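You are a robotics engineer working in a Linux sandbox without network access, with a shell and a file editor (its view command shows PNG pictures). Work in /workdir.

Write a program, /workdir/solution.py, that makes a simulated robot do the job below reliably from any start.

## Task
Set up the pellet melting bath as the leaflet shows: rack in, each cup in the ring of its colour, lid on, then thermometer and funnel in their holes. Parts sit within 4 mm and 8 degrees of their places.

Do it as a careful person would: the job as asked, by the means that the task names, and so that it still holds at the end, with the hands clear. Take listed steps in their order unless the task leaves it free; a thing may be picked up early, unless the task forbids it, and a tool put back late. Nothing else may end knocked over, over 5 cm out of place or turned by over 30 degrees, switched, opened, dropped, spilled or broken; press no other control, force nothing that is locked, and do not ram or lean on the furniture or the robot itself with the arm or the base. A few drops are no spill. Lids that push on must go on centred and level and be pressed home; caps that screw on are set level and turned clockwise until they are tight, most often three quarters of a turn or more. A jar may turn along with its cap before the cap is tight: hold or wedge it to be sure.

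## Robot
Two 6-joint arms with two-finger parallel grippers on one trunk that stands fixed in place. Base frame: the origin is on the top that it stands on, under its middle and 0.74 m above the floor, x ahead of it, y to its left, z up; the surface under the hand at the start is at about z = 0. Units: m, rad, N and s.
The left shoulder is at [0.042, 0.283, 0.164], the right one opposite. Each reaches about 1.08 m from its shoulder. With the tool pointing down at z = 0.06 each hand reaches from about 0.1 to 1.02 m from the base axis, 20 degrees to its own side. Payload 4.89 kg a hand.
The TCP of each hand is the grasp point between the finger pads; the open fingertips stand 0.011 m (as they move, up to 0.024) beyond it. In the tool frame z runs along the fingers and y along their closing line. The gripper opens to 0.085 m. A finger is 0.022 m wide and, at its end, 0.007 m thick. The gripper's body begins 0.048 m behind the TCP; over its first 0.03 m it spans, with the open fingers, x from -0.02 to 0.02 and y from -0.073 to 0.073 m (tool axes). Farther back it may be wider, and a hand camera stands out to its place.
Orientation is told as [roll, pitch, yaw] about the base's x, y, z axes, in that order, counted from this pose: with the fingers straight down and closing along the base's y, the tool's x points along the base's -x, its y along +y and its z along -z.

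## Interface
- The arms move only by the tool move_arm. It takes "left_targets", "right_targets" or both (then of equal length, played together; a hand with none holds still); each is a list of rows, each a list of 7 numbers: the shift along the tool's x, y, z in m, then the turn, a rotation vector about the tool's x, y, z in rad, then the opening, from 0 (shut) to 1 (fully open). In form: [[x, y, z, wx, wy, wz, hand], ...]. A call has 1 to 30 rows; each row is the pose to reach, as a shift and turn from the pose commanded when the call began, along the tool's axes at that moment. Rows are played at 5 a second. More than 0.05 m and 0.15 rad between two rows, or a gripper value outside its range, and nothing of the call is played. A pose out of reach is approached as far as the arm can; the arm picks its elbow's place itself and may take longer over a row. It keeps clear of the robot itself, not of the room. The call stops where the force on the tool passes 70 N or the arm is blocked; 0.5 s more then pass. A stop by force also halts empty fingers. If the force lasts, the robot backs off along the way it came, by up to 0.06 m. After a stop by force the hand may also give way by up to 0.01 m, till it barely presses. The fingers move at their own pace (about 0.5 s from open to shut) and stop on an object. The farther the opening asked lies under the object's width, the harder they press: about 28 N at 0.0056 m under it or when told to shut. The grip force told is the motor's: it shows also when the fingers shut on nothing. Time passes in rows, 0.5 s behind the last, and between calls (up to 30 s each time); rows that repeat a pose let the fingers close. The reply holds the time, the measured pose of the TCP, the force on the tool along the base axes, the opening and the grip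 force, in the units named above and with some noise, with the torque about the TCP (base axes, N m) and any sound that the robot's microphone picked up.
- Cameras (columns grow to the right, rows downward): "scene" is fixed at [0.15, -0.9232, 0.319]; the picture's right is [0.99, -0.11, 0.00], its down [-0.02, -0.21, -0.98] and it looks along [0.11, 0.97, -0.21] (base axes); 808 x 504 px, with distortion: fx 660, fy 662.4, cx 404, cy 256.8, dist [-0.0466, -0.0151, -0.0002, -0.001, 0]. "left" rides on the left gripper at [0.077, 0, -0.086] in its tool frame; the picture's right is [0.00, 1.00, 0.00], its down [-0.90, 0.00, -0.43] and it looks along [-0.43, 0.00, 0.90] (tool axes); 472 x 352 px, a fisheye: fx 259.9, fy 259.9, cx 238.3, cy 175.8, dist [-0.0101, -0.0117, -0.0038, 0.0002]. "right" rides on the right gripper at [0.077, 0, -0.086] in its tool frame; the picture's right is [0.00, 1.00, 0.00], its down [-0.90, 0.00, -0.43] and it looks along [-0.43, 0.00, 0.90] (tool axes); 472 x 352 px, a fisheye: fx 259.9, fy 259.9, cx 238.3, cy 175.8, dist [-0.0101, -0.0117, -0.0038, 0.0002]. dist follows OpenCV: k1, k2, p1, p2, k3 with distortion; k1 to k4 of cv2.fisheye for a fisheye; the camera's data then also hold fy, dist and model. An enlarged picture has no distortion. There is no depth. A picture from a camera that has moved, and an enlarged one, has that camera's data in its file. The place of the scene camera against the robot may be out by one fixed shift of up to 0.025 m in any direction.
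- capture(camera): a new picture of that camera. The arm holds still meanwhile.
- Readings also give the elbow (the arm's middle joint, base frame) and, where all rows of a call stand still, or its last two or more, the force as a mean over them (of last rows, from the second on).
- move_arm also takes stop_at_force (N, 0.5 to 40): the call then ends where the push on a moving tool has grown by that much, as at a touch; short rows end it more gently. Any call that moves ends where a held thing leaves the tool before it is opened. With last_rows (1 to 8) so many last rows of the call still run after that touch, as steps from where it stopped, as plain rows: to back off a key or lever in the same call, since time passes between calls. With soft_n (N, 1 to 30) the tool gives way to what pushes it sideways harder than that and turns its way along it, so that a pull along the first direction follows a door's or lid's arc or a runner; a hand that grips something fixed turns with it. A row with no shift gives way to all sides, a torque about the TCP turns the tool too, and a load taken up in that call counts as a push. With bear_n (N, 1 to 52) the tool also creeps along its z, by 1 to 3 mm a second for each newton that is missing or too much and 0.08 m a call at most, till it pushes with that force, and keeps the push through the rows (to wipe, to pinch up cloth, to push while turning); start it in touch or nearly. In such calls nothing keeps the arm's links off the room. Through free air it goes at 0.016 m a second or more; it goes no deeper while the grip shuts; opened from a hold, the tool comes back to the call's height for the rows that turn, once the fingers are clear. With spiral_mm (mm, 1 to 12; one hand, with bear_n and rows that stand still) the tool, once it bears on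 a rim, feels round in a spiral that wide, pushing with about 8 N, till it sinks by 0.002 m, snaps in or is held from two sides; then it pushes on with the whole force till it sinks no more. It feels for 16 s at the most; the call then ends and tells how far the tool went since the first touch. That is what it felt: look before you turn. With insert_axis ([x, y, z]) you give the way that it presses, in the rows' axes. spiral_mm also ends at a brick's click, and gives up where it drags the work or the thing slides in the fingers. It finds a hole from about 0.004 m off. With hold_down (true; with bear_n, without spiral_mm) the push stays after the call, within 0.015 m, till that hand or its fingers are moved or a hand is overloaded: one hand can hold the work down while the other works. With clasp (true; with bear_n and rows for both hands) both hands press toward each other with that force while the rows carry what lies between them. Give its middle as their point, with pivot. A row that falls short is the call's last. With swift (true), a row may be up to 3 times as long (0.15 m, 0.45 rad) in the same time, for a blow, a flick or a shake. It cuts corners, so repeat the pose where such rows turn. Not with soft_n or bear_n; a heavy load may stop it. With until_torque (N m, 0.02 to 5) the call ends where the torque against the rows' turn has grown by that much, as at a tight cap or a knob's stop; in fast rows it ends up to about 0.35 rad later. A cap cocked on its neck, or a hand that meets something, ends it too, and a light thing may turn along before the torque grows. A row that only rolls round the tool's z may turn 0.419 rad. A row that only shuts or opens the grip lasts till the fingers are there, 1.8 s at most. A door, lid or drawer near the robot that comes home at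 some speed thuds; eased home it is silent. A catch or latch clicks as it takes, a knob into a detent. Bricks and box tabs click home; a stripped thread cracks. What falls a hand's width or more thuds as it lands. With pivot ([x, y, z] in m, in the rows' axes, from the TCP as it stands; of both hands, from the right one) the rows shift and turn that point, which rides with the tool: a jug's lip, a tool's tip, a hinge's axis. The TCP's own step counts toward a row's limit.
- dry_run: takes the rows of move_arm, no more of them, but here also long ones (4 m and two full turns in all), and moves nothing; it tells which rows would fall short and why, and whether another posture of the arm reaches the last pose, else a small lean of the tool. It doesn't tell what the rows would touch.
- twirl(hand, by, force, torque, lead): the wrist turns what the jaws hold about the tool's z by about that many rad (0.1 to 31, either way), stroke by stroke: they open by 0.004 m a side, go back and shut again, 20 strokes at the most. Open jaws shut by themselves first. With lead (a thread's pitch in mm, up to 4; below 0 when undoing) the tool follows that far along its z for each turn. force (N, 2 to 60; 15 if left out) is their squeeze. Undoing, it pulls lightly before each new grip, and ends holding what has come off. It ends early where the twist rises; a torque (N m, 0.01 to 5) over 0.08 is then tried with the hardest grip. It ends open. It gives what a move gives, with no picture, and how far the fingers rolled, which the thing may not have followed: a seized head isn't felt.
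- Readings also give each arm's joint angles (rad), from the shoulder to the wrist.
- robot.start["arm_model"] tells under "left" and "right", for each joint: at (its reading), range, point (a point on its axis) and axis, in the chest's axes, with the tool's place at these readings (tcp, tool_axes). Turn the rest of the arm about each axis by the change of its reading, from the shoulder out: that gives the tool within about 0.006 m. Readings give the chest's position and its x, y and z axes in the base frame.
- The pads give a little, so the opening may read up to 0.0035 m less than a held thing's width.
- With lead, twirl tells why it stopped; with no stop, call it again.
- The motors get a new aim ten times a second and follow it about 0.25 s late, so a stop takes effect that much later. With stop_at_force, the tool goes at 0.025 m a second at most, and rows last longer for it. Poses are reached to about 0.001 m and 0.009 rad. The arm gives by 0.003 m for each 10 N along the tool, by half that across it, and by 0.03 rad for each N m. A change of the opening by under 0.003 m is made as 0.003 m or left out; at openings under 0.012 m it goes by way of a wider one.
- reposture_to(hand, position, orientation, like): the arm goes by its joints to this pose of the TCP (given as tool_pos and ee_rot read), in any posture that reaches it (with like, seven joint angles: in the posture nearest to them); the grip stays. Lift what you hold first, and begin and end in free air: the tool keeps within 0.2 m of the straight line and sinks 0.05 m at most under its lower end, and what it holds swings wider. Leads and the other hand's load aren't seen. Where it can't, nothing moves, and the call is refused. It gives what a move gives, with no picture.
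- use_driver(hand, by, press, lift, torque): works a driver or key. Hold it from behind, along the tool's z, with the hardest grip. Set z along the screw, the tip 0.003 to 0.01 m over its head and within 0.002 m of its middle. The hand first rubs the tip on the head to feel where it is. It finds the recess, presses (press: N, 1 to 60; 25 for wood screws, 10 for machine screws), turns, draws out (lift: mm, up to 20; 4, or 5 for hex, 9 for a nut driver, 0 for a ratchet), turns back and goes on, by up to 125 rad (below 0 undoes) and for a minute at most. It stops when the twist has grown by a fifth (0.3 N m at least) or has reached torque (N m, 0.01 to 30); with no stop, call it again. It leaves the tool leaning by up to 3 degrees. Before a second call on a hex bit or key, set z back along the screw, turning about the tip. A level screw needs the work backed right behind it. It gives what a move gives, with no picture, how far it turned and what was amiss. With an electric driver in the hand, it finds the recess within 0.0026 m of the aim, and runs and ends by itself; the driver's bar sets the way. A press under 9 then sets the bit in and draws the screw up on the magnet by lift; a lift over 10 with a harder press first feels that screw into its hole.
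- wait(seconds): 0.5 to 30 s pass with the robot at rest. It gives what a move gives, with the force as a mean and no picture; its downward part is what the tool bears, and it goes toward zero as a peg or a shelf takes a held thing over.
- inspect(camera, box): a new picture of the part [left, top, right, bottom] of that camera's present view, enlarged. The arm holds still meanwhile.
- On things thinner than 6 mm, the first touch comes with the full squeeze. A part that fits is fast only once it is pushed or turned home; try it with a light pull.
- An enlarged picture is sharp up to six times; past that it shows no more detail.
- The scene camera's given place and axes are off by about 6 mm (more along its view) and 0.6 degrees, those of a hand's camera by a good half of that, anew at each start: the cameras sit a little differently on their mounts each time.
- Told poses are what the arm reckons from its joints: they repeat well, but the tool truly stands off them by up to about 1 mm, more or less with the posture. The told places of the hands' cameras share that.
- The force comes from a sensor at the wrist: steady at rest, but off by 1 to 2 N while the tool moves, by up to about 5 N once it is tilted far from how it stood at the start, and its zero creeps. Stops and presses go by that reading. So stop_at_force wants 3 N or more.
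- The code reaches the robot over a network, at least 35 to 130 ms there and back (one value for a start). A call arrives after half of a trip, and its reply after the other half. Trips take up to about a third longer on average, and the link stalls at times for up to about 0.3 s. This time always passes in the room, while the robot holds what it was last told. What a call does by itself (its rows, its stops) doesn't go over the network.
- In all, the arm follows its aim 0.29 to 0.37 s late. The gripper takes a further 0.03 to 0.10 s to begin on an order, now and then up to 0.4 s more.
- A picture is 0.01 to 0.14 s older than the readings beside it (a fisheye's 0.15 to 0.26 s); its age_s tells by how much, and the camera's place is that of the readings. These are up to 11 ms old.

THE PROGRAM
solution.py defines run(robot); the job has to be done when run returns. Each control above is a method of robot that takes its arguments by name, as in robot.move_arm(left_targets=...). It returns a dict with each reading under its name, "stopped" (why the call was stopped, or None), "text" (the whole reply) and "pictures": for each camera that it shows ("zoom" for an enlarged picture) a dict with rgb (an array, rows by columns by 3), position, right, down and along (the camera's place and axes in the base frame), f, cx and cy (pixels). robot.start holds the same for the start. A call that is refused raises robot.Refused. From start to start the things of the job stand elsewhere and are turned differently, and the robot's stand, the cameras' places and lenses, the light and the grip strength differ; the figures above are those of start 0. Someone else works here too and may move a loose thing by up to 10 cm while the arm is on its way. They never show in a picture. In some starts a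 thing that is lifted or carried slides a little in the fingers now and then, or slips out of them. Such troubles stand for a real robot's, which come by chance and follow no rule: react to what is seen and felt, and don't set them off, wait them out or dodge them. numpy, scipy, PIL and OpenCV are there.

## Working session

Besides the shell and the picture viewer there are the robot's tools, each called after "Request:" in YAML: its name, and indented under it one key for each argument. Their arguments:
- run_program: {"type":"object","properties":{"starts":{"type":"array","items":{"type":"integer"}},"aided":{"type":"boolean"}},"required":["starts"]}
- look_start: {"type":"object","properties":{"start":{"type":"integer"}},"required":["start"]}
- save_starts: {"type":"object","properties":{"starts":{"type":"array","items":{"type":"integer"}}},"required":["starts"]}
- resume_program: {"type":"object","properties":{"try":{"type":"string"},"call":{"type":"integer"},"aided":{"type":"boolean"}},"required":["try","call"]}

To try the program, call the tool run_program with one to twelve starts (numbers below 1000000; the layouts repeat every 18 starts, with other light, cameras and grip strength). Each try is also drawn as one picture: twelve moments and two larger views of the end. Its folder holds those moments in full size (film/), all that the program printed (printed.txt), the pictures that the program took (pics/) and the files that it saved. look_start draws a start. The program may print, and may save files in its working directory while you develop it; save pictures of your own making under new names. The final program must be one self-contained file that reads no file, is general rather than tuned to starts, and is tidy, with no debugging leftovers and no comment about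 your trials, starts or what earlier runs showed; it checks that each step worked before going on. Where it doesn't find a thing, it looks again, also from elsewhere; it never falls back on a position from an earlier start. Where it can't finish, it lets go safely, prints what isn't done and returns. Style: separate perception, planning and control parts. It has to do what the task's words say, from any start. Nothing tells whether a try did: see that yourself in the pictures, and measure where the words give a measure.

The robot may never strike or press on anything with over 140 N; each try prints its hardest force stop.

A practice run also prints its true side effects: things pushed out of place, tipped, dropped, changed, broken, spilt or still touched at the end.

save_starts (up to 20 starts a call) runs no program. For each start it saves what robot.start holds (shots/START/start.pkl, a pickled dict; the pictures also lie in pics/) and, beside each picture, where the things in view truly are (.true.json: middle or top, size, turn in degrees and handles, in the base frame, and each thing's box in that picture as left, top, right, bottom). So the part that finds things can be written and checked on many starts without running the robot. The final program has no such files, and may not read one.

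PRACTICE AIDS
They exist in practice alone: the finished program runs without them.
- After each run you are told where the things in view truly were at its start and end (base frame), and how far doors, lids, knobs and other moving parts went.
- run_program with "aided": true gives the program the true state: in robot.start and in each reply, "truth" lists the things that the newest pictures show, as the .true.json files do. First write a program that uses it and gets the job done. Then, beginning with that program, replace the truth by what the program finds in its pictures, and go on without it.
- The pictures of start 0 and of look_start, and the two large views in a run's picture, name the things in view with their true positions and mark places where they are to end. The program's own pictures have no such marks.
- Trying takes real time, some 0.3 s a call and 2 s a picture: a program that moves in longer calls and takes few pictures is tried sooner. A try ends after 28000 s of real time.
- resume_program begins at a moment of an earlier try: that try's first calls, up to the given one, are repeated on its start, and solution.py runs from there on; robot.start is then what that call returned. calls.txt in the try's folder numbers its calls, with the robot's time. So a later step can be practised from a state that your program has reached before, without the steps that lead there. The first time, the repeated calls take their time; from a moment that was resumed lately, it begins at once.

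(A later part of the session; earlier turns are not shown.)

```bash
cd /workdir && cat src/22_search.py src/24_scene.py
```

```text
class PaintMap:
    """How strongly wide views agree on each paint at each point above the table."""

    STEP = 5 * MM

    def __init__(self, views):
        self.points = grid_of(np.arange(0.04, 0.66, self.STEP), np.arange(-0.72, 0.56, self.STEP),
                              np.arange(0.015, 0.125, 0.01))
        total, weights = 0, 0
        for view in views:
            cells = view.cells(self.points)
            steepness = -unit(self.points - view.eye)[..., 2]
            weight = (view.free[cells] * steepness ** 4).astype(np.float32)[..., None]
            total, weights = total + weight * view.shares[cells], weights + weight
        self.shares = total / (weights + 0.15)

    def share(self, paint, point):
        near = np.linalg.norm(self.points - point, axis=-1) < 15 * MM
        return float(self.shares[near][:, PAINT_INDEX[paint]].mean()) if near.any() else 0.0

    def occupied(self, height):
        """Points at a height, a centimetre apart, at which the views show neither wood nor the table."""
        layer = np.s_[::2, ::2, np.abs(self.points[0, 0, :, 2] - height).argmin()]
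        shares = self.shares[layer]
        return self.points[layer][shares[..., PAINT_INDEX["wood"]] + shares[..., PAINT_INDEX["pale"]] < 0.4]

    def spots(self, model, others, count):
        """The likeliest places of a model's mark, outside of known solids."""
        share = self.shares[..., PAINT_INDEX[model.paint]] ** 2
        size = model.mark_radius / self.STEP
        strength = (ndimage.gaussian_filter(share, (0.5 * size, 0.5 * size, 0.7))
                    - 0.8 * ndimage.gaussian_filter(share, (1.3 * size, 1.3 * size, 0.7)))
        peaks = (strength == ndimage.maximum_filter(strength, (5, 5, 5))) & (strength > 0.015)
        points = self.points[peaks][np.argsort(-strength[peaks])]
        chosen = []
        for point in points:
            if (len(chosen) < count and others.clearances(point)[0] > 0.2 * model.mark_radius
                    and all(np.linalg.norm((point - p) * (1, 1, 0.4)) > 0.015 for p in chosen)):
                chosen.append(point)
        return chosen


def cup_spots(views):
    """Where wide views show a circle as wide and as high as a standing cup's rim, the clearest first."""
    step = 1.5 * MM
    points = grid_of(np.arange(0.04, 0.66, step), np.arange(-0.72, 0.56, step), [0.066])[:, :, 0]
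    total, weights = 0, 0.15
    for view in views:
        colours = view.colours(points)
        dx, dy = (cv2.Sobel(colours, -1, *order) / (0.25 + colours.mean(2, keepdims=True)) for order in ((0, 1), (1, 0)))
        bearing = np.stack([(dx * dx - dy * dy).sum(2), 2 * (dx * dy).sum(2)]) / ((dx * dx + dy * dy).sum(2) + 0.4)
        weight = view.sees(points) * unit(view.eye - points)[..., 2] ** 4
        total, weights = total + weight * bearing, weights + weight
    x, y = np.mgrid[-16:17, -16:17] * step
    ring, angle = np.exp(-0.5 * ((np.hypot(x, y) - 18.5 * MM) / step) ** 2), 2 * np.arctan2(y, x)
    strength = sum(cv2.filter2D(layer / weights, -1, ring * wave(angle) / ring.sum())
                   for layer, wave in zip(total, (np.cos, np.sin)))
    peaks = (strength == ndimage.maximum_filter(strength, 17)) & (strength > 0.12)
    return points[peaks][np.argsort(-strength[peaks])] - 25 * MM * UP


def directions(tilts, step):
    """Axes for a round thing at the given tilts from upright, about step degrees apart."""
    found = []
    for tilt in np.multiply(tilts, DEG):
        count = max(1, round(360 * np.sin(tilt) / step))
        found += [turn(tilt * heading(k * 2 * np.pi / count)) for k in range(count)]
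    return found


def yaws(first, last, step):
    return [turn(angle * DEG * UP) for angle in np.arange(first, last, step)]


ATTITUDES = {"bath": yaws(-180, 0, 4), "leaflet": yaws(-120, -59, 3), "rack": yaws(0, 360, 4), "lid": yaws(0, 360, 4),
             "thermometer": directions((0, 17, 35, 53, 70, 85, 100), 15),
             "funnel": directions((0, 25, 50, 72, 90), 20),
             **{name: directions((0, 30, 60, 90), 25) for name in CUPS}}


def nearest_views(views, point, count=3):
    """The views that show a point best."""
    showing = [view for view in views if view.sees(point)]
    return sorted(showing, key=lambda view: view.pixel_size(point) / unit(view.eye - point)[2] ** 2)[:count]


def rough_poses(model, views, spot, attitudes, shifts, margin, count=3):
    """Try a model at each attitude and shift of its mark from a spot; the best (score, pose) first."""
    tried = []
    for axes in attitudes:
        pose = pose_of(spot - axes @ model.mark, axes)
        total = seen = 1e-9
        for view in views:
            outline = seen_outline(model, pose, view)
            outline = subset(outline, slice(None, None, 1 + len(outline.points) // 70))
            points = outline.points + shifts[:, None]
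            inner, outer = (view.cells(points + s * margin * outline.outward) for s in (-1, 1))
            evidence = edge_evidence(colour_step(view.rgb[inner], view.rgb[outer]),
                                     view.shares[(*inner, outline.paint)], view.shares[(*outer, outline.paint)],
                                     outline.paint)
            weight = view.free[outer] * np.where(outline.paint == PAINT_INDEX["steel"], 0.3, 1.0)
            total, seen = total + (evidence * weight).sum(1), seen + weight.sum(1) + 5
        scores = total / seen
        tried.append((float(np.max(scores)), shifted(pose, shifts[np.argmax(scores)])))
    return sorted(tried, key=lambda entry: -entry[0])[:count]


def overlap(model, pose, others):
    """How deep a thing at this pose would be in the table or in other things; below 0 it floats."""
    core = np.linspace(0, model.skin[:, 2].max(), 12)[:, None] * UP
    radii = -model.body.distances(core).min(0)
    return max(-others.clearances(apply(pose, model.skin)).min(), (radii - others.clearances(apply(pose, core))).max())


Sighting = namedtuple("Sighting", "score pose")
NEARBY = grid_of(span(8, 4), span(8, 4), span(16, 8)).reshape(-1, 3)
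LOOSE = doubt(15, 12)
CLEAR, SURE, LIKELY = 0.68, 0.58, 0.38


def best_fit(name, views, spot, others, attitudes=None):
    """The pose near a spot that explains the pictures best."""
    model = MODELS[name]
    found = []
    for _, pose in rough_poses(model, views, spot, attitudes or ATTITUDES[name], NEARBY, 2.5 * MM):
        pose = fit_pose(model, pose, views, LOOSE, 5 * MM, others)
        penalty = 30 * max(0.0, overlap(model, pose, others) - 5 * MM)
        shown = min(1.0, max(visible_share(model, pose, view, others) for view in views) / 0.55)
        found.append(Sighting((agreement(model, pose, views, others) or 0) * shown ** 2 - penalty, pose))
    return max(found, key=lambda sighting: sighting.score)


def search_standing(name, views, spot, reach):
    """A large thing that stands level, within reach millimetres of a spot."""
    model = MODELS[name]
    shifts = grid_of(span(reach, 7), span(reach, 7), [0]).reshape(-1, 3)
    found = []
    for _, pose in rough_poses(model, views, spot, ATTITUDES[name], shifts, 5 * MM):
        pose = fit_pose(model, pose, views, doubt((30, 30, 0.3), (0.05, 0.05, 10)), 10 * MM)
        found.append(Sighting(agreement(model, pose, views) or 0, pose))
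    return max(found, key=lambda sighting: sighting.score)


class Search:
    """Looks for things anywhere in a set of wide views."""

    def __init__(self, views):
        self.views, self.paints = views, PaintMap([view for view in views if view.fisheye])
        self.rims = cup_spots(views)

    def bath(self):
        spots = self.paints.spots(BATH, Obstacles([TABLE]), 2)
        found = [search_standing("bath", nearest_views(self.views, spot) or self.views,
                                 np.r_[spot[:2], BOARD_TOP] + BATH.mark, 63) for spot in spots]
        return max(found, key=lambda sighting: sighting.score, default=Sighting(0, None))

    def part(self, name, others, taken):
        """Where a part may be outside of the space that is taken, the likeliest first."""
        model = MODELS[name]
        trials = [(spot, ATTITUDES[name]) for spot in self.paints.spots(model, taken, 6)]
        if name in CUPS:
            paint = model.lathe.paints[0]
            trials = [(spot, [np.eye(3)]) for spot in self.rims
                      if taken.clearances(spot)[0] > 12 * MM and self.paints.share(paint, spot) > 0.2][:6] + trials
        found = []
        for spot, attitudes in trials:
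            near = nearest_views(self.views, spot)
            if near and all(np.linalg.norm(apply(s.pose, model.mark) - spot) > 0.02 or s.score < 0.4 for s in found):
                found.append(best_fit(name, near, spot, others, attitudes))
                if found[-1].score > SURE:
                    break
        return sorted(found, key=lambda sighting: -sighting.score)


STANDING = doubt((10, 10, 0.3), (0.05, 0.05, 6))
RESTING = doubt(4, 2.5)


def is_level(pose):
    return tilt_of(pose) < 0.5 * DEG


def levelled(model, pose, height):
    """The pose upright with its foot at a height, and its mark above the same place."""
    return level_pose((*apply(pose, model.mark)[:2], height), yaw_of(pose))


def misplacement(model, pose, goal):
    """How far a thing's middle is from its place, and by what angle it is off."""
    gap = pose_gap(pose, goal, model.skin.mean(0))
    angle = angle_between(pose[:3, 2], goal[:3, 2]) if model.round else np.linalg.norm(gap[3:])
    return np.linalg.norm(gap[:3]), angle


class Scene:
    """Where the things are believed to be, and which parts sit in their places."""

    def __init__(self):
        self.poses, self.seated, self.clutter = {}, set(), []

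    def solids(self, *without):
        solids = [TABLE, *TRUNK]
        if "board" in self.poses:
            solids += placed([WALL, NEXT_BOARD, *NEXT_KIT], self.poses["board"])
        for name, pose in self.poses.items():
            if name not in without:
                solids += placed(MODELS[name].solids, pose)
        return solids

    def obstacles(self, *without):
        return Obstacles(self.solids(*without))

    def taken(self, name, with_next_board):
        """The space in which a part need not be looked for."""
        others = placed(NEXT_KIT + [NEXT_BOARD] * with_next_board, self.poses["board"])
        return Obstacles(self.solids(name) + [solid._replace(half=solid.half + 0.2 * UP) for solid in others])

    def note_clutter(self, paints):
        """Note what stands on the near end of the next board, other than parts that have rolled there."""
        points = paints.occupied(0.035)
        board, kit = (Obstacles(placed(solids, self.poses["board"])) for solids in ([NEXT_BOARD], NEXT_KIT))
        points = points[(board.clearances(points * (1, 1, 0.1)) < 0) & (kit.clearances(points) > 0)]
        for name in self.poses.keys() & PARTS:
            skin = apply(self.poses[name], MODELS[name].skin)
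            points = points[np.linalg.norm((points[:, None] - skin)[..., :2], axis=2).min(1) > 15 * MM]
        self.clutter = [rod(10, 0, 55, x, y) for x, y, _ in points / MM]

    def goal(self, name):
        """A part's pose in its place; None as long as what carries it isn't in place itself."""
        support, seat = SEATS[name]
        return self.poses[support] @ seat if support == "bath" or support in self.seated else None

    def relocate(self, name, pose):
        """Note a thing's new pose; the parts that sit in it have gone along."""
        for part in self.seated:
            if SEATS[part][0] == name:
                self.relocate(part, pose @ inverse(self.poses[name]) @ self.poses[part])
        self.poses[name] = pose

    def forget(self, name):
        self.poses.pop(name, None)
        self.unseat(name)

    def unseat(self, name):
        self.seated.discard(name)
        for other, (support, _) in SEATS.items():
            if support == name:
                self.unseat(other)

    def judge(self, name):
        """Note whether a part sits in its place, with a margin on what the job allows."""
        goal = self.goal(name)
        shift, angle = (1, 1) if goal is None else misplacement(MODELS[name], self.poses[name], goal)
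        if shift < 3.2 * MM and angle < 5 * DEG:
            self.seated.add(name)
        else:
            self.unseat(name)
        return name in self.seated

    def refit(self, name, pose, views):
        """Fit a thing anew near a pose; one that stands level stays so. The score is None if it is out of view."""
        model, others = MODELS[name], self.obstacles(name)
        pose = fit_pose(model, pose, views, STANDING if is_level(pose) else RESTING, 5 * MM, others)
        return Sighting(agreement(model, pose, views, others), pose)

    def track(self, name, views):
        """Refine a thing's pose from close views, tilting it if they insist; False if they don't show it there."""
        model, pose = MODELS[name], self.poses[name]
        best = self.refit(name, pose, views)
        if name in PARTS and is_level(pose) and best.score is not None:
            # Leaning on a rim, one side of the part is raised and the other one isn't.
            sides = [apply(pose, 2 * model.skin.mean(0) - heading(angle * DEG) * model.skin.max(0))
                     for angle in range(0, 360, 90)]
            tilted = [self.refit(name, turned(pose, 5 * DEG * unit(np.cross(UP, side - pose[:3, 3])), side), views)
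                      for side in (sides if best.score < CLEAR else ())]
            best = max([best] + [entry for entry in tilted if (entry.score or 0) > best.score + 0.1],
                       key=lambda entry: entry.score)
        if (best.score or 0) > LIKELY:
            self.poses[name] = best.pose
        return (best.score or 0) > LIKELY

    def track_held(self, name, tool, held, view, swing_):
        """A held part's pose in the tool frame, or None. It may have slid, and swung by some degrees."""
        model, others, axes, before = MODELS[name], self.obstacles(name), tool[:3, :3], tool @ held

        def best_from(starts, spread):
            prior = doubt((4, 1, 4), (0.5, spread, spread / 2), axes)
            poses = [fit_pose(model, start, [view], prior, 3 * MM, others) for start in starts]
            costs = [np.dot((4, 0.3), misplacement(model, pose, before)) for pose in poses]
            return max((Sighting((agreement(model, pose, [view], others) or 0) - cost, pose)
                        for pose, cost in zip(poses, costs)), key=lambda sighting: sighting.score)

        best = best_from([turned(shifted(before, -slide * UP), angle * DEG * axes[:, 1], tool[:3, 3])
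                          for slide in (0, 5 * MM) for angle in np.arange(-(swing_ // 2), swing_ // 2 + 1) * 2.5],
                         swing_)
        if best.score < SURE:
            attitudes = [axes @ turn((0, a * DEG, b * DEG)) @ held[:3, :3] for a in range(-42, 43, 6)
                         for b in ((0,) if model.round else range(-16, 17, 4))]
            shifts = grid_of(span(9, 3), [0], span(15, 3)).reshape(-1, 3) @ axes.T
            rough = rough_poses(model, [view], apply(before, model.mark), attitudes, shifts, 2 * MM)
            other = best_from([pose for _, pose in rough], 5)
            best = other if other.score > best.score + 0.1 else best
        return inverse(tool) @ best.pose if best.score > 0.3 else None

    def is_gone(self, name, views):
        """Do wide views show the place of a thing, but not the thing?"""
        model, pose, others = MODELS[name], self.poses[name], self.obstacles(name)
        views = [view for view in nearest_views(views, apply(pose, model.mark))
                 if visible_share(model, pose, view, others) > 0.6]
        if not views or agreement(model, pose, views, others) > 0.45:
            return False
        score, fitted = self.refit(name, pose, views)
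        shift, mark = pose_gap(pose, fitted, model.mark)[:3], apply(pose, model.mark)
        across = max(np.linalg.norm(np.cross(shift, unit(view.eye - mark))) for view in views)
        return (score or 0) < 0.28 or across > 5 * MM

    def stands(self, name):
        """The holes and seats in which a part may stand."""
        store = [self.poses["board"] @ STORES[name]] if name in STORES else []
        goal = self.goal(name)
        return store if goal is None else [goal] + store

    def in_a_seat(self, name, views):
        """The sighting of a part in its place or in the holder, if it is there."""
        model = MODELS[name]
        for seat in self.stands(name):
            sighting = self.refit(name, seat, nearest_views(views, apply(seat, model.mark)) or views)
            if (sighting.score or 0) > 0.45 and misplacement(model, sighting.pose, seat)[0] < 4 * MM:
                return sighting
        return None

    def settle(self, name, sighting, views):
        """A nearly upright part is taken to stand level on what is under it, if the pictures allow that."""
        model, pose = MODELS[name], sighting.pose
        if tilt_of(pose) < (10 if model.round else 2) * DEG:
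            heights = [self.ground(apply(pose, model.mark))] + [
                seat[2, 3] for seat in self.stands(name)
                if np.linalg.norm((seat - pose)[:2, 3]) < (0.1 if name in CUPS else 0.01)]
            level = [self.refit(name, levelled(model, pose, height), views)
                     for height in heights if abs(height - pose[2, 3]) < 12 * MM]
            best = max(level, key=lambda entry: entry.score or 0, default=None)
            if best and (best.score or 0) > sighting.score - (0.1 if name in CUPS else 0.04):
                return best
        return sighting

    def blockers(self, name):
        """The loose parts that lie above a part or in the way to its place."""
        model, goal = MODELS[name], self.goal(name)
        swept = Obstacles([solid for pose in (self.poses[name], goal) if pose is not None
                           for height in np.arange(6, 90, 4) * MM
                           for solid in placed(model.solids, shifted(pose, height * UP))])
        return [other for other in PARTS if other != name and other in self.poses and other not in self.seated
                and swept.clearances(apply(self.poses[other], MODELS[other].skin)).min() < -1 * MM]

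    def neighbour(self, name):
        """The nearest loose part, if there is one within a hand's width."""
        body = Obstacles(placed(MODELS[name].solids, self.poses[name]))
        gaps = {other: body.clearances(apply(self.poses[other], MODELS[other].skin), 0.1).min()
                for other in PARTS if other != name and other in self.poses and other not in self.seated}
        return min((other for other in gaps if gaps[other] < 0.07), key=gaps.get, default=None)

    def ground(self, place):
        """The height of the boards or the table at a place."""
        boards = Obstacles(placed([BOARD.solids[0], NEXT_BOARD], self.poses["board"]))
        return BOARD_TOP if boards.clearances((*place[:2], BOARD_TOP / 2))[0] < 0 else 0.0

    def resting_pose(self, name, place, axes):
        """A part's pose with its middle above a place, resting on the ground."""
        skin = MODELS[name].skin @ axes.T
        return pose_of((*(place - skin.mean(0)[:2]), self.ground(place) - skin[:, 2].min()), axes)

    def free_places(self, name, count=5):
        """Level places with room around them to put a part down, those near it first."""
        places = grid_of(np.arange(0.2, 0.5, 0.02), np.arange(-0.46, 0.62, 0.02)).reshape(-1, 2)
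        size = np.linalg.norm(np.ptp(MODELS[name].skin, axis=0)) / 2
        slab = BOARD.solids[0]._replace(half=np.r_[BOARD.solids[0].half[:2], 1])
        edge = Obstacles(placed([slab], self.poses["board"])).distances(np.c_[places, 0 * places[:, 0]])[0]
        upright = [solid._replace(half=solid.half + (0, 0, 0.1)) for solid in self.solids("board", name)[1:]
                   + placed(BOARD.solids[1:], self.poses["board"])]
        room = Obstacles(upright).clearances(np.c_[places, 0 * places[:, 0] + 0.04], 1) - size
        costs = np.linalg.norm(places - self.poses[name][:2, 3], axis=1) + 6 * np.maximum(0.06 - room, 0)
        chosen = []
        for i in np.argsort(costs):
            if (len(chosen) < count and room[i] > 0.01 and abs(edge[i]) > size + 0.005
                    and all(np.linalg.norm(places[i] - place) > 0.07 for place in chosen)):
                chosen.append(places[i])
        return chosen
```

```bash
cd /workdir && cat src/30_plan.py src/40_control.py
```

```text
# ======================================================================================
# Planning
# ======================================================================================

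class Setback(Exception):
    """A step didn't go as planned."""


TRAVEL_HEIGHT = 0.095
ALONG_AXIS = tool_axes(0, 0, 0)

# A tool pose that has failed, which counts against others within a distance (a degree counts as 1.7 mm).
Failure = namedtuple("Failure", "tool weight distance")
# hold is the tool's pose in the part's frame; lean > 0 puts the part's foot on the camera's side.
Grasp = namedtuple("Grasp", "hold width lean cost")
# A tool pose at a part, with the poses straight behind and straight above it.
Reach = namedtuple("Reach", "tool behind above opening joints cost")
# The move of a part by one hand, into its place (final) or to a pose on the way there.
Transfer = namedtuple("Transfer", "name hand grasp pick place target final cost")


@cache
def grasps_of(name):
    """All grasps of a part in which only the pads touch it, the best first."""
    leans = np.arange(-135, 181, 15) if MODELS[name].round else np.arange(-45, 46, 15)
    options = [(grip, ALONG_AXIS @ turn((0, -lean, 0)), lean) for grip, lean in product(GRIPS[name], leans * DEG)]
    options += [(grip, turn((roll * DEG, 0, 0)), -90 * DEG) for grip, roll in product(END_GRIPS.get(name, ()), (90, -90))]
    grasps = []
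    for (grip, axes, lean), aside in product(options, (0, -6, 6)):
        width, depth = grip.width * MM, fingertip_depth(grip.width * MM) - grip.past * MM
        hold = pose_of(grip.height * MM * UP + axes @ (aside * MM, 0, -depth), axes)
        # Only a grasp from the side may be set off across the pads.
        if ((aside == 0 or abs(np.cos(lean)) < 0.3)
                and MODELS[name].body.clearances(apply(hold, hand_skin(width + 3 * MM))).min() > 0):
            grasps.append(Grasp(hold, width, lean, grip.cost + abs(lean) / 2 + abs(aside) / 12))
    return sorted(grasps, key=lambda grasp: grasp.cost)


def spins(pose, step=15):
    """A pose turned about its own z, by steps that begin with its y level."""
    z = pose[:3, 2]
    y = unit(np.cross(UP, z)) if tilt_of(pose) > 12 * DEG else pose[:3, 1]
    first = pose_of(pose[:3, 3], np.stack([np.cross(y, z), y, z], 1))
    return [first @ level_pose((0, 0, 0), angle * DEG) for angle in range(0, 360, step)]


def suits_seating(name, grasp):
    """Does a grasp hold the part firmly, with its foot in the camera's view?"""
    return grasp.width == GRIPS[name][0].width * MM and -16 * DEG < grasp.lean < (62 if name in STORES else 46) * DEG


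def straight(a, b, step=0.02):
    """The poses on the way from a to b."""
    vector = turn_vector(a[:3, :3].T @ b[:3, :3])
    count = int(max(np.linalg.norm((b - a)[:3, 3]) / step, np.linalg.norm(vector) / 0.1)) + 1
    return [blend(a, b, k / count) for k in range(1, count + 1)]


def thinned(path, count):
    """At most count poses of a path, evenly spread, ending with its last."""
    return [path[i] for i in np.unique(np.linspace(len(path) - 1, 0, count, endpoint=False).astype(int))]


def aimed_at(target, yaw, pitch, distance):
    """The tool pose from which the camera sees a target above the fingers."""
    axes = tool_axes(0, pitch, yaw)
    sight = axes @ (-np.sin(17 * DEG), 0, np.cos(17 * DEG))
    return pose_of(target - distance * sight - axes @ CAMERA_IN_TOOL[:3, 3], axes)


class Room:
    """The room that one arm has while the other one stands still."""

    def __init__(self, arm, solids, other_arm, failures, margin):
        self.arm, self.failures, self.margin = arm, failures, margin
        self.obstacles, self.robot = Obstacles(solids + other_arm), Obstacles(TRUNK + other_arm)

    def at(self, tool, skin, joints=None):
        """The least clearance of the hand's points and the arm, less their margins; -1 if out of reach."""
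        joints = self.arm.solve(tool) if joints is None else joints
        if joints is None:
            return -1.0
        points, links = apply(tool, skin), self.arm.links(joints)
        hand = self.obstacles.clearances(points) - 0.05 * np.maximum(0.02 - skin[:, 2], 0)
        cores = np.array([link[0] + share * (link[1] - link[0]) for link in links for share in np.arange(9) / 8])
        radii = np.repeat([link[2] for link in links], 9)
        arm = self.obstacles.clearances(cores, 0.15) - radii - 12 * MM
        # The robot keeps well clear of itself, and counts its gripper as fully open in that.
        body = Obstacles(self.arm.stand() + [capsule(*link) for link in links[:4]])
        outer = np.vstack([points[::7], apply(tool, hand_skin(FULL_OPENING)[::7])])
        own = min(body.clearances(outer, 0.1).min(), self.robot.clearances(outer, 0.1).min(),
                  (body.distances(cores[36:], slice(5)) - radii[36:]).min() - 6 * MM)
        return min(hand.min(), arm.min(), (own - 12 * MM) / 2)

    def along(self, poses, skin, needed=-1.0):
        """The least room on a way; the count ends where there is less than needed."""
        least, before = 1.0, None
        for pose in poses:
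            joints = self.arm.solve(pose)
            if joints is None or before is not None and np.abs(joints - before).max() > 0.8:
                return -1.0
            least, before = min(least, self.at(pose, skin, joints)), joints
            if least < needed:
                break
        return least

    def way_out(self, tool, width, lift, load, picking):
        """Where a load is carried above a pose, the room on the way and its cost; a pick may also draw it back."""
        for back in (0, 0.07, 0.13) if picking else (0,):
            above = shifted(tool, lift * UP - back * unit(tool[:3, 2] * (1, 1, 0)))
            poses = [blend(tool, above, share) for share in (0, 0.2, 0.6, 1)]
            room = self.along(poses, hand_skin(width), self.margin)
            if room > self.margin and all(self.at(pose, load) > self.margin for pose in poses[1 if back else -1:]):
                return above, room, 3 * back
        return None

    def dislike(self, tool):
        """How much the failed poses count against a tool pose."""
        gaps = [pose_gap(tool, failure.tool, np.zeros(3)) * np.repeat((1, 0.1), 3) for failure in self.failures]
        return sum(failure.weight * max(0.0, 1 - np.linalg.norm(gap) / failure.distance)
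                   for failure, gap in zip(self.failures, gaps))

    def reach(self, tool, width, lift, gaps, load, picking):
        """How the hand comes to a tool pose and leaves it, with the widest gap at the pads that fits; or None."""
        joints = self.arm.solve(tool) if tool[2, 2] < -0.3 and abs(tool[2, 1]) < 0.6 else None
        if joints is None or self.at(tool, hand_skin(width), joints) < self.margin or self.dislike(tool) > 5:
            return None
        way_out = self.way_out(tool, width, lift, load, picking)
        if way_out is None:
            return None
        above, shut, cost = way_out
        cost += (angle_between(-tool[:3, 2], UP) / 1.5 + self.arm.strain(joints) + self.dislike(tool)
                 + 3 * max(0.0, self.arm.side * tool[1, 3] - 0.1))
        back = np.clip((TRAVEL_HEIGHT + 0.02 - tool[2, 3]) / -tool[2, 2], 0.07, 0.13)
        behind, options = shifted(tool, -back * tool[:3, 2]), []
        way_in = [blend(tool, behind, share) for share in (0, 0.2, 0.5, 1)]
        for gap in gaps:
            opening = width + 2 * gap
            room = self.along(way_in, hand_skin(opening), self.margin)
            if room > self.margin:
                narrowness = 150 * max(0.0, 8 * MM - min(room, shut)) + 60 * (gaps[0] - gap)
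                options.append(Reach(tool, behind, above, opening, joints, cost + narrowness))
                if room > 8 * MM:
                    break
        return min(options, key=lambda option: option.cost, default=None)

    def withdrawal(self, tool, skin):
        """The pose back along the fingers that is clearest of the things, and high enough for unknown ones."""
        return max((shifted(tool, -back * tool[:3, 2]) for back in np.arange(0, 0.13, 0.02)), key=lambda pose: (
            min(self.at(pose, skin), 0.02) + 0.1 * min(apply(pose, skin)[:, 2].min() - TRAVEL_HEIGHT, 0)))

    def across(self, start, end):
        """The tool poses from start to end by the joints."""
        q_a, q_b = self.arm.solve(start), self.arm.solve(end)
        if q_a is None or q_b is None:
            return None
        return [self.arm.tool(q) for q in np.linspace(q_a, q_b, int(np.abs(q_b - q_a).max() / 0.06) + 2)[1:]]

    def routes(self, start, end, skin):
        """Paths from start to end, the best first: away from the robot if need be, up, across and down."""
        if self.at(end, skin) < 0:
            return
        needed = min(15 * MM, self.at(start, skin) - 2 * MM, self.at(end, skin) - 2 * MM)
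        narrow = []
        for ahead, rise in product((0, 0.08, 0.16), (0, 0.03, 0.06, 0.1, 0.15, 0.2, 0.26, 0.33)):
            height = min(start[2, 3], end[2, 3]) + rise
            a, d = (shifted(pose, (np.clip(0.4 - pose[0, 3], 0, ahead), 0, 0)) for pose in (start, end))
            b, c = (shifted(pose, max(0.0, height - pose[2, 3]) * UP) for pose in (a, d))
            across = self.across(b, c)
            if across:
                path = straight(start, a) + straight(a, b) + across + straight(c, d) + straight(d, end)
                room = self.along(path, skin, min(needed, 3 * MM))
                if room > max(needed, 0):
                    yield path
                elif room > min(needed, 3 * MM):
                    narrow.append((room, path))
        yield from (path for _, path in sorted(narrow, key=lambda option: -option[0]))


class Planner:
    """Chooses hands, grasps, viewpoints and paths for the scene as it is believed to be."""

    def __init__(self, arms, scene):
        self.arms, self.scene, self.failures = arms, scene, {hand: [] for hand in arms}
        self.parks = {}
        self.choose_parks()

    def choose_parks(self, name=None):
        """An idle hand waits out at its side; or high up and turned inward, if the part to move is near its foot."""
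        for hand, arm in self.arms.items():
            near = name and np.linalg.norm((apply(self.scene.poses[name], MODELS[name].mark) - arm.base)[:2]) < 0.26
            x, y, z = (0.27, 0.2, 0.59) if near else (0.41, 0.38, 0.42)
            self.parks[hand] = pose_of((x, -arm.side * y, z), ALONG_AXIS)

    def room(self, hand, *without, other_joints=None, margin=2 * MM):
        """The room of a hand; the other arm is parked unless its joints are given."""
        other = self.arms[other_hand(hand)]
        joints = other.solve(self.parks[other_hand(hand)]) if other_joints is None else other_joints
        solids = self.scene.solids(*without) + self.scene.clutter
        return Room(self.arms[hand], solids, other.solids(joints), self.failures[hand], margin)

    def nearest_hands(self, point):
        return sorted(HANDS, key=lambda hand: np.linalg.norm(self.arms[hand].base - point))

    def lift(self, name, pose):
        """How far a part is raised from a pose to travel."""
        lowest = apply(pose, MODELS[name].skin)[:, 2].min()
        return max(TRAVEL_HEIGHT + (0.012 if name in STORES else 0) - lowest, 0.055)

    def reaches(self, room, name, pose, hold, width, picking):
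        """The ways to a part at a pose, for each turn of the hold about the part's axis (None where there is none)."""
        gaps = (11 * MM, 6 * MM, 3.5 * MM) if picking else (6 * MM,)
        turns = spins(pose) if MODELS[name].round else [pose @ spin for spin in spins(np.eye(4))]
        load = apply(inverse(hold), MODELS[name].skin)
        return [room.reach(spun @ hold, width, self.lift(name, pose), gaps, load, picking) for spun in turns]

    def transfer(self, name, target, final, picks):
        """The best way to bring a part to a target in one grasp, or None; picks caches the ways to take it."""
        rooms = {hand: self.room(hand, name) for hand in HANDS}
        best = None
        for grasp, hand in product(grasps_of(name), HANDS):
            if final and not suits_seating(name, grasp) or best and best.cost < 2 * grasp.cost + 0.4:
                continue
            key = hand, grasp.hold.tobytes()
            if key not in picks:
                picks[key] = self.reaches(rooms[hand], name, self.scene.poses[name], grasp.hold, grasp.width, True)
            if not any(picks[key]):
                continue
            places = self.reaches(rooms[hand], name, target, grasp.hold, grasp.width, False)
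            for pick, place in (product if MODELS[name].round else zip)(picks[key], places):
                if pick and place:
                    cost = grasp.cost + pick.cost + place.cost + np.linalg.norm(pick.joints - place.joints) / 10
                    if final and not MODELS[name].round:
                        # The camera sees past a long part only from over its long side.
                        cost += 3 * abs(place.tool[:3, 0] @ target[:3, 0])
                    if best is None or cost < best.cost:
                        best = Transfer(name, hand, grasp, pick, place, target, final, cost)
        return best

    def ease(self, name, pose):
        """What it costs at least to take a part at a pose in a grasp that can seat it; None if there is no way."""
        grasp = next(grasp for grasp in grasps_of(name)
                     if suits_seating(name, grasp) and (is_level(pose) or grasp.lean > 40 * DEG))
        reaches = [reach for hand in HANDS
                   for reach in self.reaches(self.room(hand, name), name, pose, grasp.hold, grasp.width, True) if reach]
        return min((reach.cost + grasp.cost for reach in reaches), default=None)

    def stages(self, name):
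        """Poses at free places from which a part can be brought on, standing ones first, as (ease, pose)."""
        standing = [] if name in STORES else [self.scene.poses["bath"][:3, :3]]
        lying = [turn(LYING[name] * heading(angle * DEG)) for angle in range(0, 360, 45) if name in LYING]
        places = self.scene.free_places(name)
        for attitudes, group in ((standing, places), (lying, places[:2]), (lying, places[2:])):
            poses = [self.scene.resting_pose(name, place, axes) for place in group for axes in attitudes]
            stages = [(self.ease(name, pose), pose) for pose in poses]
            yield sorted((stage for stage in stages if stage[0] is not None), key=lambda stage: stage[0])[:6]

    def next_transfer(self, name, goal):
        """Straight into the part's place if that is safe; else to a free place, to take it anew there; or None."""
        self.choose_parks(name)
        picks = {}
        direct = None if goal is None else self.transfer(name, goal, True, picks)
        if direct and direct.cost < 3.2:
            return direct
        options = [direct._replace(cost=1.5 * direct.cost)] if direct else []
        for stages in self.stages(name):
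            staged = [(ease, self.transfer(name, target, False, picks)) for ease, target in stages]
            options += [option._replace(cost=option.cost + 2 * ease) for ease, option in staged if option]
            if any(not option.final and option.cost < 7 for option in options):
                break
        return min(options, key=lambda option: option.cost, default=None)

    def twist(self, name, angle):
        """The way to turn an upright part about its axis, in a grasp from above."""
        pose, grasp = self.scene.poses[name], grasps_of(name)[0]
        axis = levelled(MODELS[name], pose, pose[2, 3])[:3, 3]
        for hand in self.nearest_hands(axis):
            room, load = self.room(hand, name), apply(inverse(grasp.hold), MODELS[name].skin)
            pick, place = (room.reach(level_pose(axis, share * angle) @ grasp.hold, grasp.width, self.lift(name, pose),
                                      (9 * MM,), load, False) for share in (-0.5, 0.5))
            if pick and place:
                return Transfer(name, hand, grasp, pick, place, pose, True, 0)
        raise Setback(f"there is no room to turn the {name}")

    def ways(self, transfer, start):
        """The hand's paths to the part and from there on to its place; None for one that there is no room for."""
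        name, pick, place = transfer.name, transfer.pick, transfer.place
        load = apply(inverse(pick.tool) @ self.scene.poses[name], MODELS[name].skin)
        there = self.room(transfer.hand).routes(start, pick.behind, hand_skin(pick.opening))
        onward = self.room(transfer.hand, name).routes(pick.above, place.above,
                                                       np.vstack([hand_skin(transfer.grasp.width), load]))
        return next(there, None), next(onward, None)

    def picking(self, transfer, hold):
        """The planned way to take a part, adapted to where it is now known to be; None if it no longer fits."""
        name, width, pose = transfer.name, transfer.grasp.width, self.scene.poses[transfer.name]
        room, gap = self.room(transfer.hand, name, margin=0.3 * MM), (transfer.pick.opening - width) / 2
        return room.reach(pose @ hold, width, self.lift(name, pose), [gap], apply(inverse(hold), MODELS[name].skin), True)

    def placing(self, transfer, target, held):
        """The way to the target for the part as it is really held, nearest to the planned one."""
        name, room = transfer.name, self.room(transfer.hand, transfer.name, margin=0.3 * MM)
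        turns = spins(target, 5) if MODELS[name].round else [target]
        tools = sorted((spun @ inverse(held) for spun in turns), key=lambda tool: np.abs(tool - transfer.place.tool).sum())
        for tool in tools:
            reach = room.reach(tool, transfer.grasp.width, self.lift(name, target), (5 * MM,),
                               apply(held, MODELS[name].skin), False)
            if reach:
                return reach
        raise Setback(f"the {name} can't be put down as it is held")

    def lookout(self, transfer, held):
        """The pose from which the camera sees both a held part and its seat; a long part is held a little aside."""
        model = MODELS[transfer.name]
        above = self.placing(transfer, self.scene.goal(transfer.name), held).above
        aside = shifted(above, 0.02 * UP - 0.045 * above[:3, 0])
        skin = np.vstack([hand_skin(transfer.grasp.width), apply(held, model.skin)])
        return above if model.round or self.room(transfer.hand, transfer.name).at(aside, skin) < 5 * MM else aside

    def clear_view(self, hand, target, yaw, pitch, distance):
        """A pose that aims the camera at a target, drawn back as far as is needed to keep clear."""
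        room = self.room(hand)
        for more, lean in product((0, 0.04, 0.08, 0.12, 0.2), (1, 0)):
            tool = aimed_at(target, yaw, lean * pitch, distance + more)
            if room.at(tool, hand_skin(FULL_OPENING)) > 0.025:
                return tool
        return aimed_at(target, 0, 15 * DEG, 0.42)

    def viewpoints(self, name):
        """A hand, and poses from which its camera sees a part well from different sides."""
        model, pose = MODELS[name], self.scene.poses[name]
        centre, others = apply(pose, model.skin.mean(0)), self.scene.obstacles(name)
        for hand in self.nearest_hands(centre):
            room, options = self.room(hand), []
            for yaw, pitch, distance in product(range(-135, 181, 45), (-15, 10, 35), (0.27, 0.34)):
                tool = aimed_at(centre, yaw * DEG, pitch * DEG, distance)
                if room.at(tool, hand_skin(FULL_OPENING)) > 0.025:
                    eye = apply(tool, CAMERA_IN_TOOL[:3, 3])
                    sight = unit(eye - centre)
                    merit = (0.3 * abs(sight @ pose[:3, 2]) - 2 * others.hide(apply(pose, model.skin), eye).mean()
                             - 2 * distance - room.arm.strain(room.arm.solve(tool)))
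                    options.append((merit, sight, tool))
            pairs = [(a[0] + b[0] + 1.5 * min(angle_between(a[1], b[1]), 50 * DEG), a[2], b[2])
                     for a, b in combinations(options, 2)]
            if pairs:
                return hand, max(pairs, key=lambda pair: pair[0])[1:]
        raise Setback(f"there is no room to look at the {name}")


# ======================================================================================
# Control
# ======================================================================================

class Rig:
    """The two arms, their grippers and their cameras."""

    def __init__(self, robot):
        self.robot, self.readings = robot, robot.start
        self.arms = {hand: ArmModel(robot.start["arm_model"][hand], robot.start["chest position"]) for hand in HANDS}
        self.cameras = {hand: Camera(robot.start["pictures"][hand]) for hand in HANDS}
        self.openings = {hand: FULL_OPENING for hand in HANDS}

    def tool(self, hand):
        return pose_of(self.readings[f"{hand}_tool_pos"], tool_axes(*self.readings[f"{hand}_ee_rot"]))

    def joints(self, hand):
        return np.delete(self.readings[f"{hand}_joint angles"], 2)

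    def width(self, hand):
        return self.readings[f"{hand}_gripper_width"]

    def is_at(self, hand, pose, shift, angle):
        gap = pose_gap(self.tool(hand), pose, np.zeros(3))
        return np.linalg.norm(gap[:3]) < shift and np.linalg.norm(gap[3:]) < angle

    def targets(self, hand, poses):
        """The rows of a call through some poses. Their turns run on past half a turn."""
        back, opening = inverse(self.tool(hand)), min(self.openings[hand] / FULL_OPENING, 1.0)
        rows, vector = [], np.zeros(3)
        for pose in poses:
            short = turn_vector((back @ pose)[:3, :3])
            vector = min(short, short - 2 * np.pi * unit(short), key=lambda option: np.linalg.norm(option - vector))
            rows.append([*(back @ pose)[:3, 3].tolist(), *vector.tolist(), opening])
        return {f"{hand}_targets": rows}

    def play(self, hand, poses, **options):
        """One call through the given poses; returns why it stopped early, if it did."""
        try:
            self.readings = self.robot.move_arm(**self.targets(hand, poses), **options)
        except self.robot.Refused as refusal:
            raise Setback(f"a move was refused: {refusal}") from None
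        return self.readings["stopped"]

    def out_of_reach(self, hand, poses):
        """The numbers of those poses of a path that the robot says it would fall short of."""
        try:
            told = re.search(r"fall short: rows? ([\d, ]+)", self.robot.dry_run(**self.targets(hand, poses))["text"])
        except self.robot.Refused:
            return set()
        return {int(number) - 1 for number in re.findall(r"\d+", told.group(1))} if told else set()

    def follow(self, hand, path, step=0.035):
        """Go along a path, easing in and out, by at most step metres a row."""
        poses = [self.tool(hand), *path]
        gaps = [pose_gap(a, b, np.zeros(3)) for a, b in zip(poses, poses[1:])]
        efforts = np.cumsum([0] + [max(np.linalg.norm(gap[:3]) / step, np.linalg.norm(gap[3:]) / 0.11, 1e-6)
                                   for gap in gaps])
        ends = np.linspace(0, efforts[-1], int(efforts[-1] / 22) + 2)
        for first, last in zip(ends, ends[1:]):
            rows = np.arange(1, int(last - first) + 5)
            speeds = np.minimum(np.minimum(rows, rows[::-1]), 3.5)
            places = np.interp(first + (last - first) * np.cumsum(speeds) / speeds.sum(), efforts, range(len(poses)))
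            cells = np.minimum(places.astype(int), len(path) - 1)
            leg = [blend(poses[i], poses[i + 1], place - i) for i, place in zip(cells, places)]
            stopped = self.play(hand, leg + leg[-1:] * 2)
            if stopped or not self.is_at(hand, leg[-1], 6 * MM, 3 * DEG):
                raise Setback(f"the {hand} arm didn't get through: {stopped or 'it fell short'}")

    def feel(self, hand, target, force, step):
        """Go straight toward a pose until the hand meets something; returns why it stopped, if it did."""
        poses = straight(self.tool(hand), target, step)
        for leg in np.array_split(poses, len(poses) // 30 + 1):
            stopped = self.play(hand, leg, stop_at_force=force)
            if stopped:
                return stopped
        return None if self.is_at(hand, target, 4 * MM, 3 * DEG) else "it fell short"

    def press(self, hand, force, rows, **options):
        """Bear straight down with a force for some rows."""
        tool = self.tool(hand)
        return self.play(hand, [tool] * rows, bear_n=force, insert_axis=(-UP @ tool[:3, :3]).tolist(), **options)

    def set_opening(self, hand, opening):
        self.openings[hand] = float(np.clip(opening, 0, FULL_OPENING))
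        self.play(hand, [self.tool(hand)] * 2)

    def grip(self, hand, width):
        self.set_opening(hand, width - 8 * MM)

    def holds(self, hand, width):
        """Is something of about this width between the pads?"""
        return max(width - 6 * MM, 1.2 * MM) < self.width(hand) < width + 3 * MM

    def view(self, hand, picture):
        arms = [solid for side in HANDS for solid in self.arms[side].solids(self.joints(side), side != hand)]
        return View(picture, self.cameras[hand], self.width(hand), Obstacles(arms))

    def wide(self, hand):
        return self.view(hand, self.robot.capture(camera=hand)["pictures"][hand])

    def close(self, hand, points):
        """An enlarged view of some points; a wide one if they fill most of it."""
        box = self.cameras[hand].box_around(self.tool(hand), points)
        return self.view(hand, self.robot.inspect(camera=hand, box=box)["pictures"]["zoom"]) if box else self.wide(hand)
```

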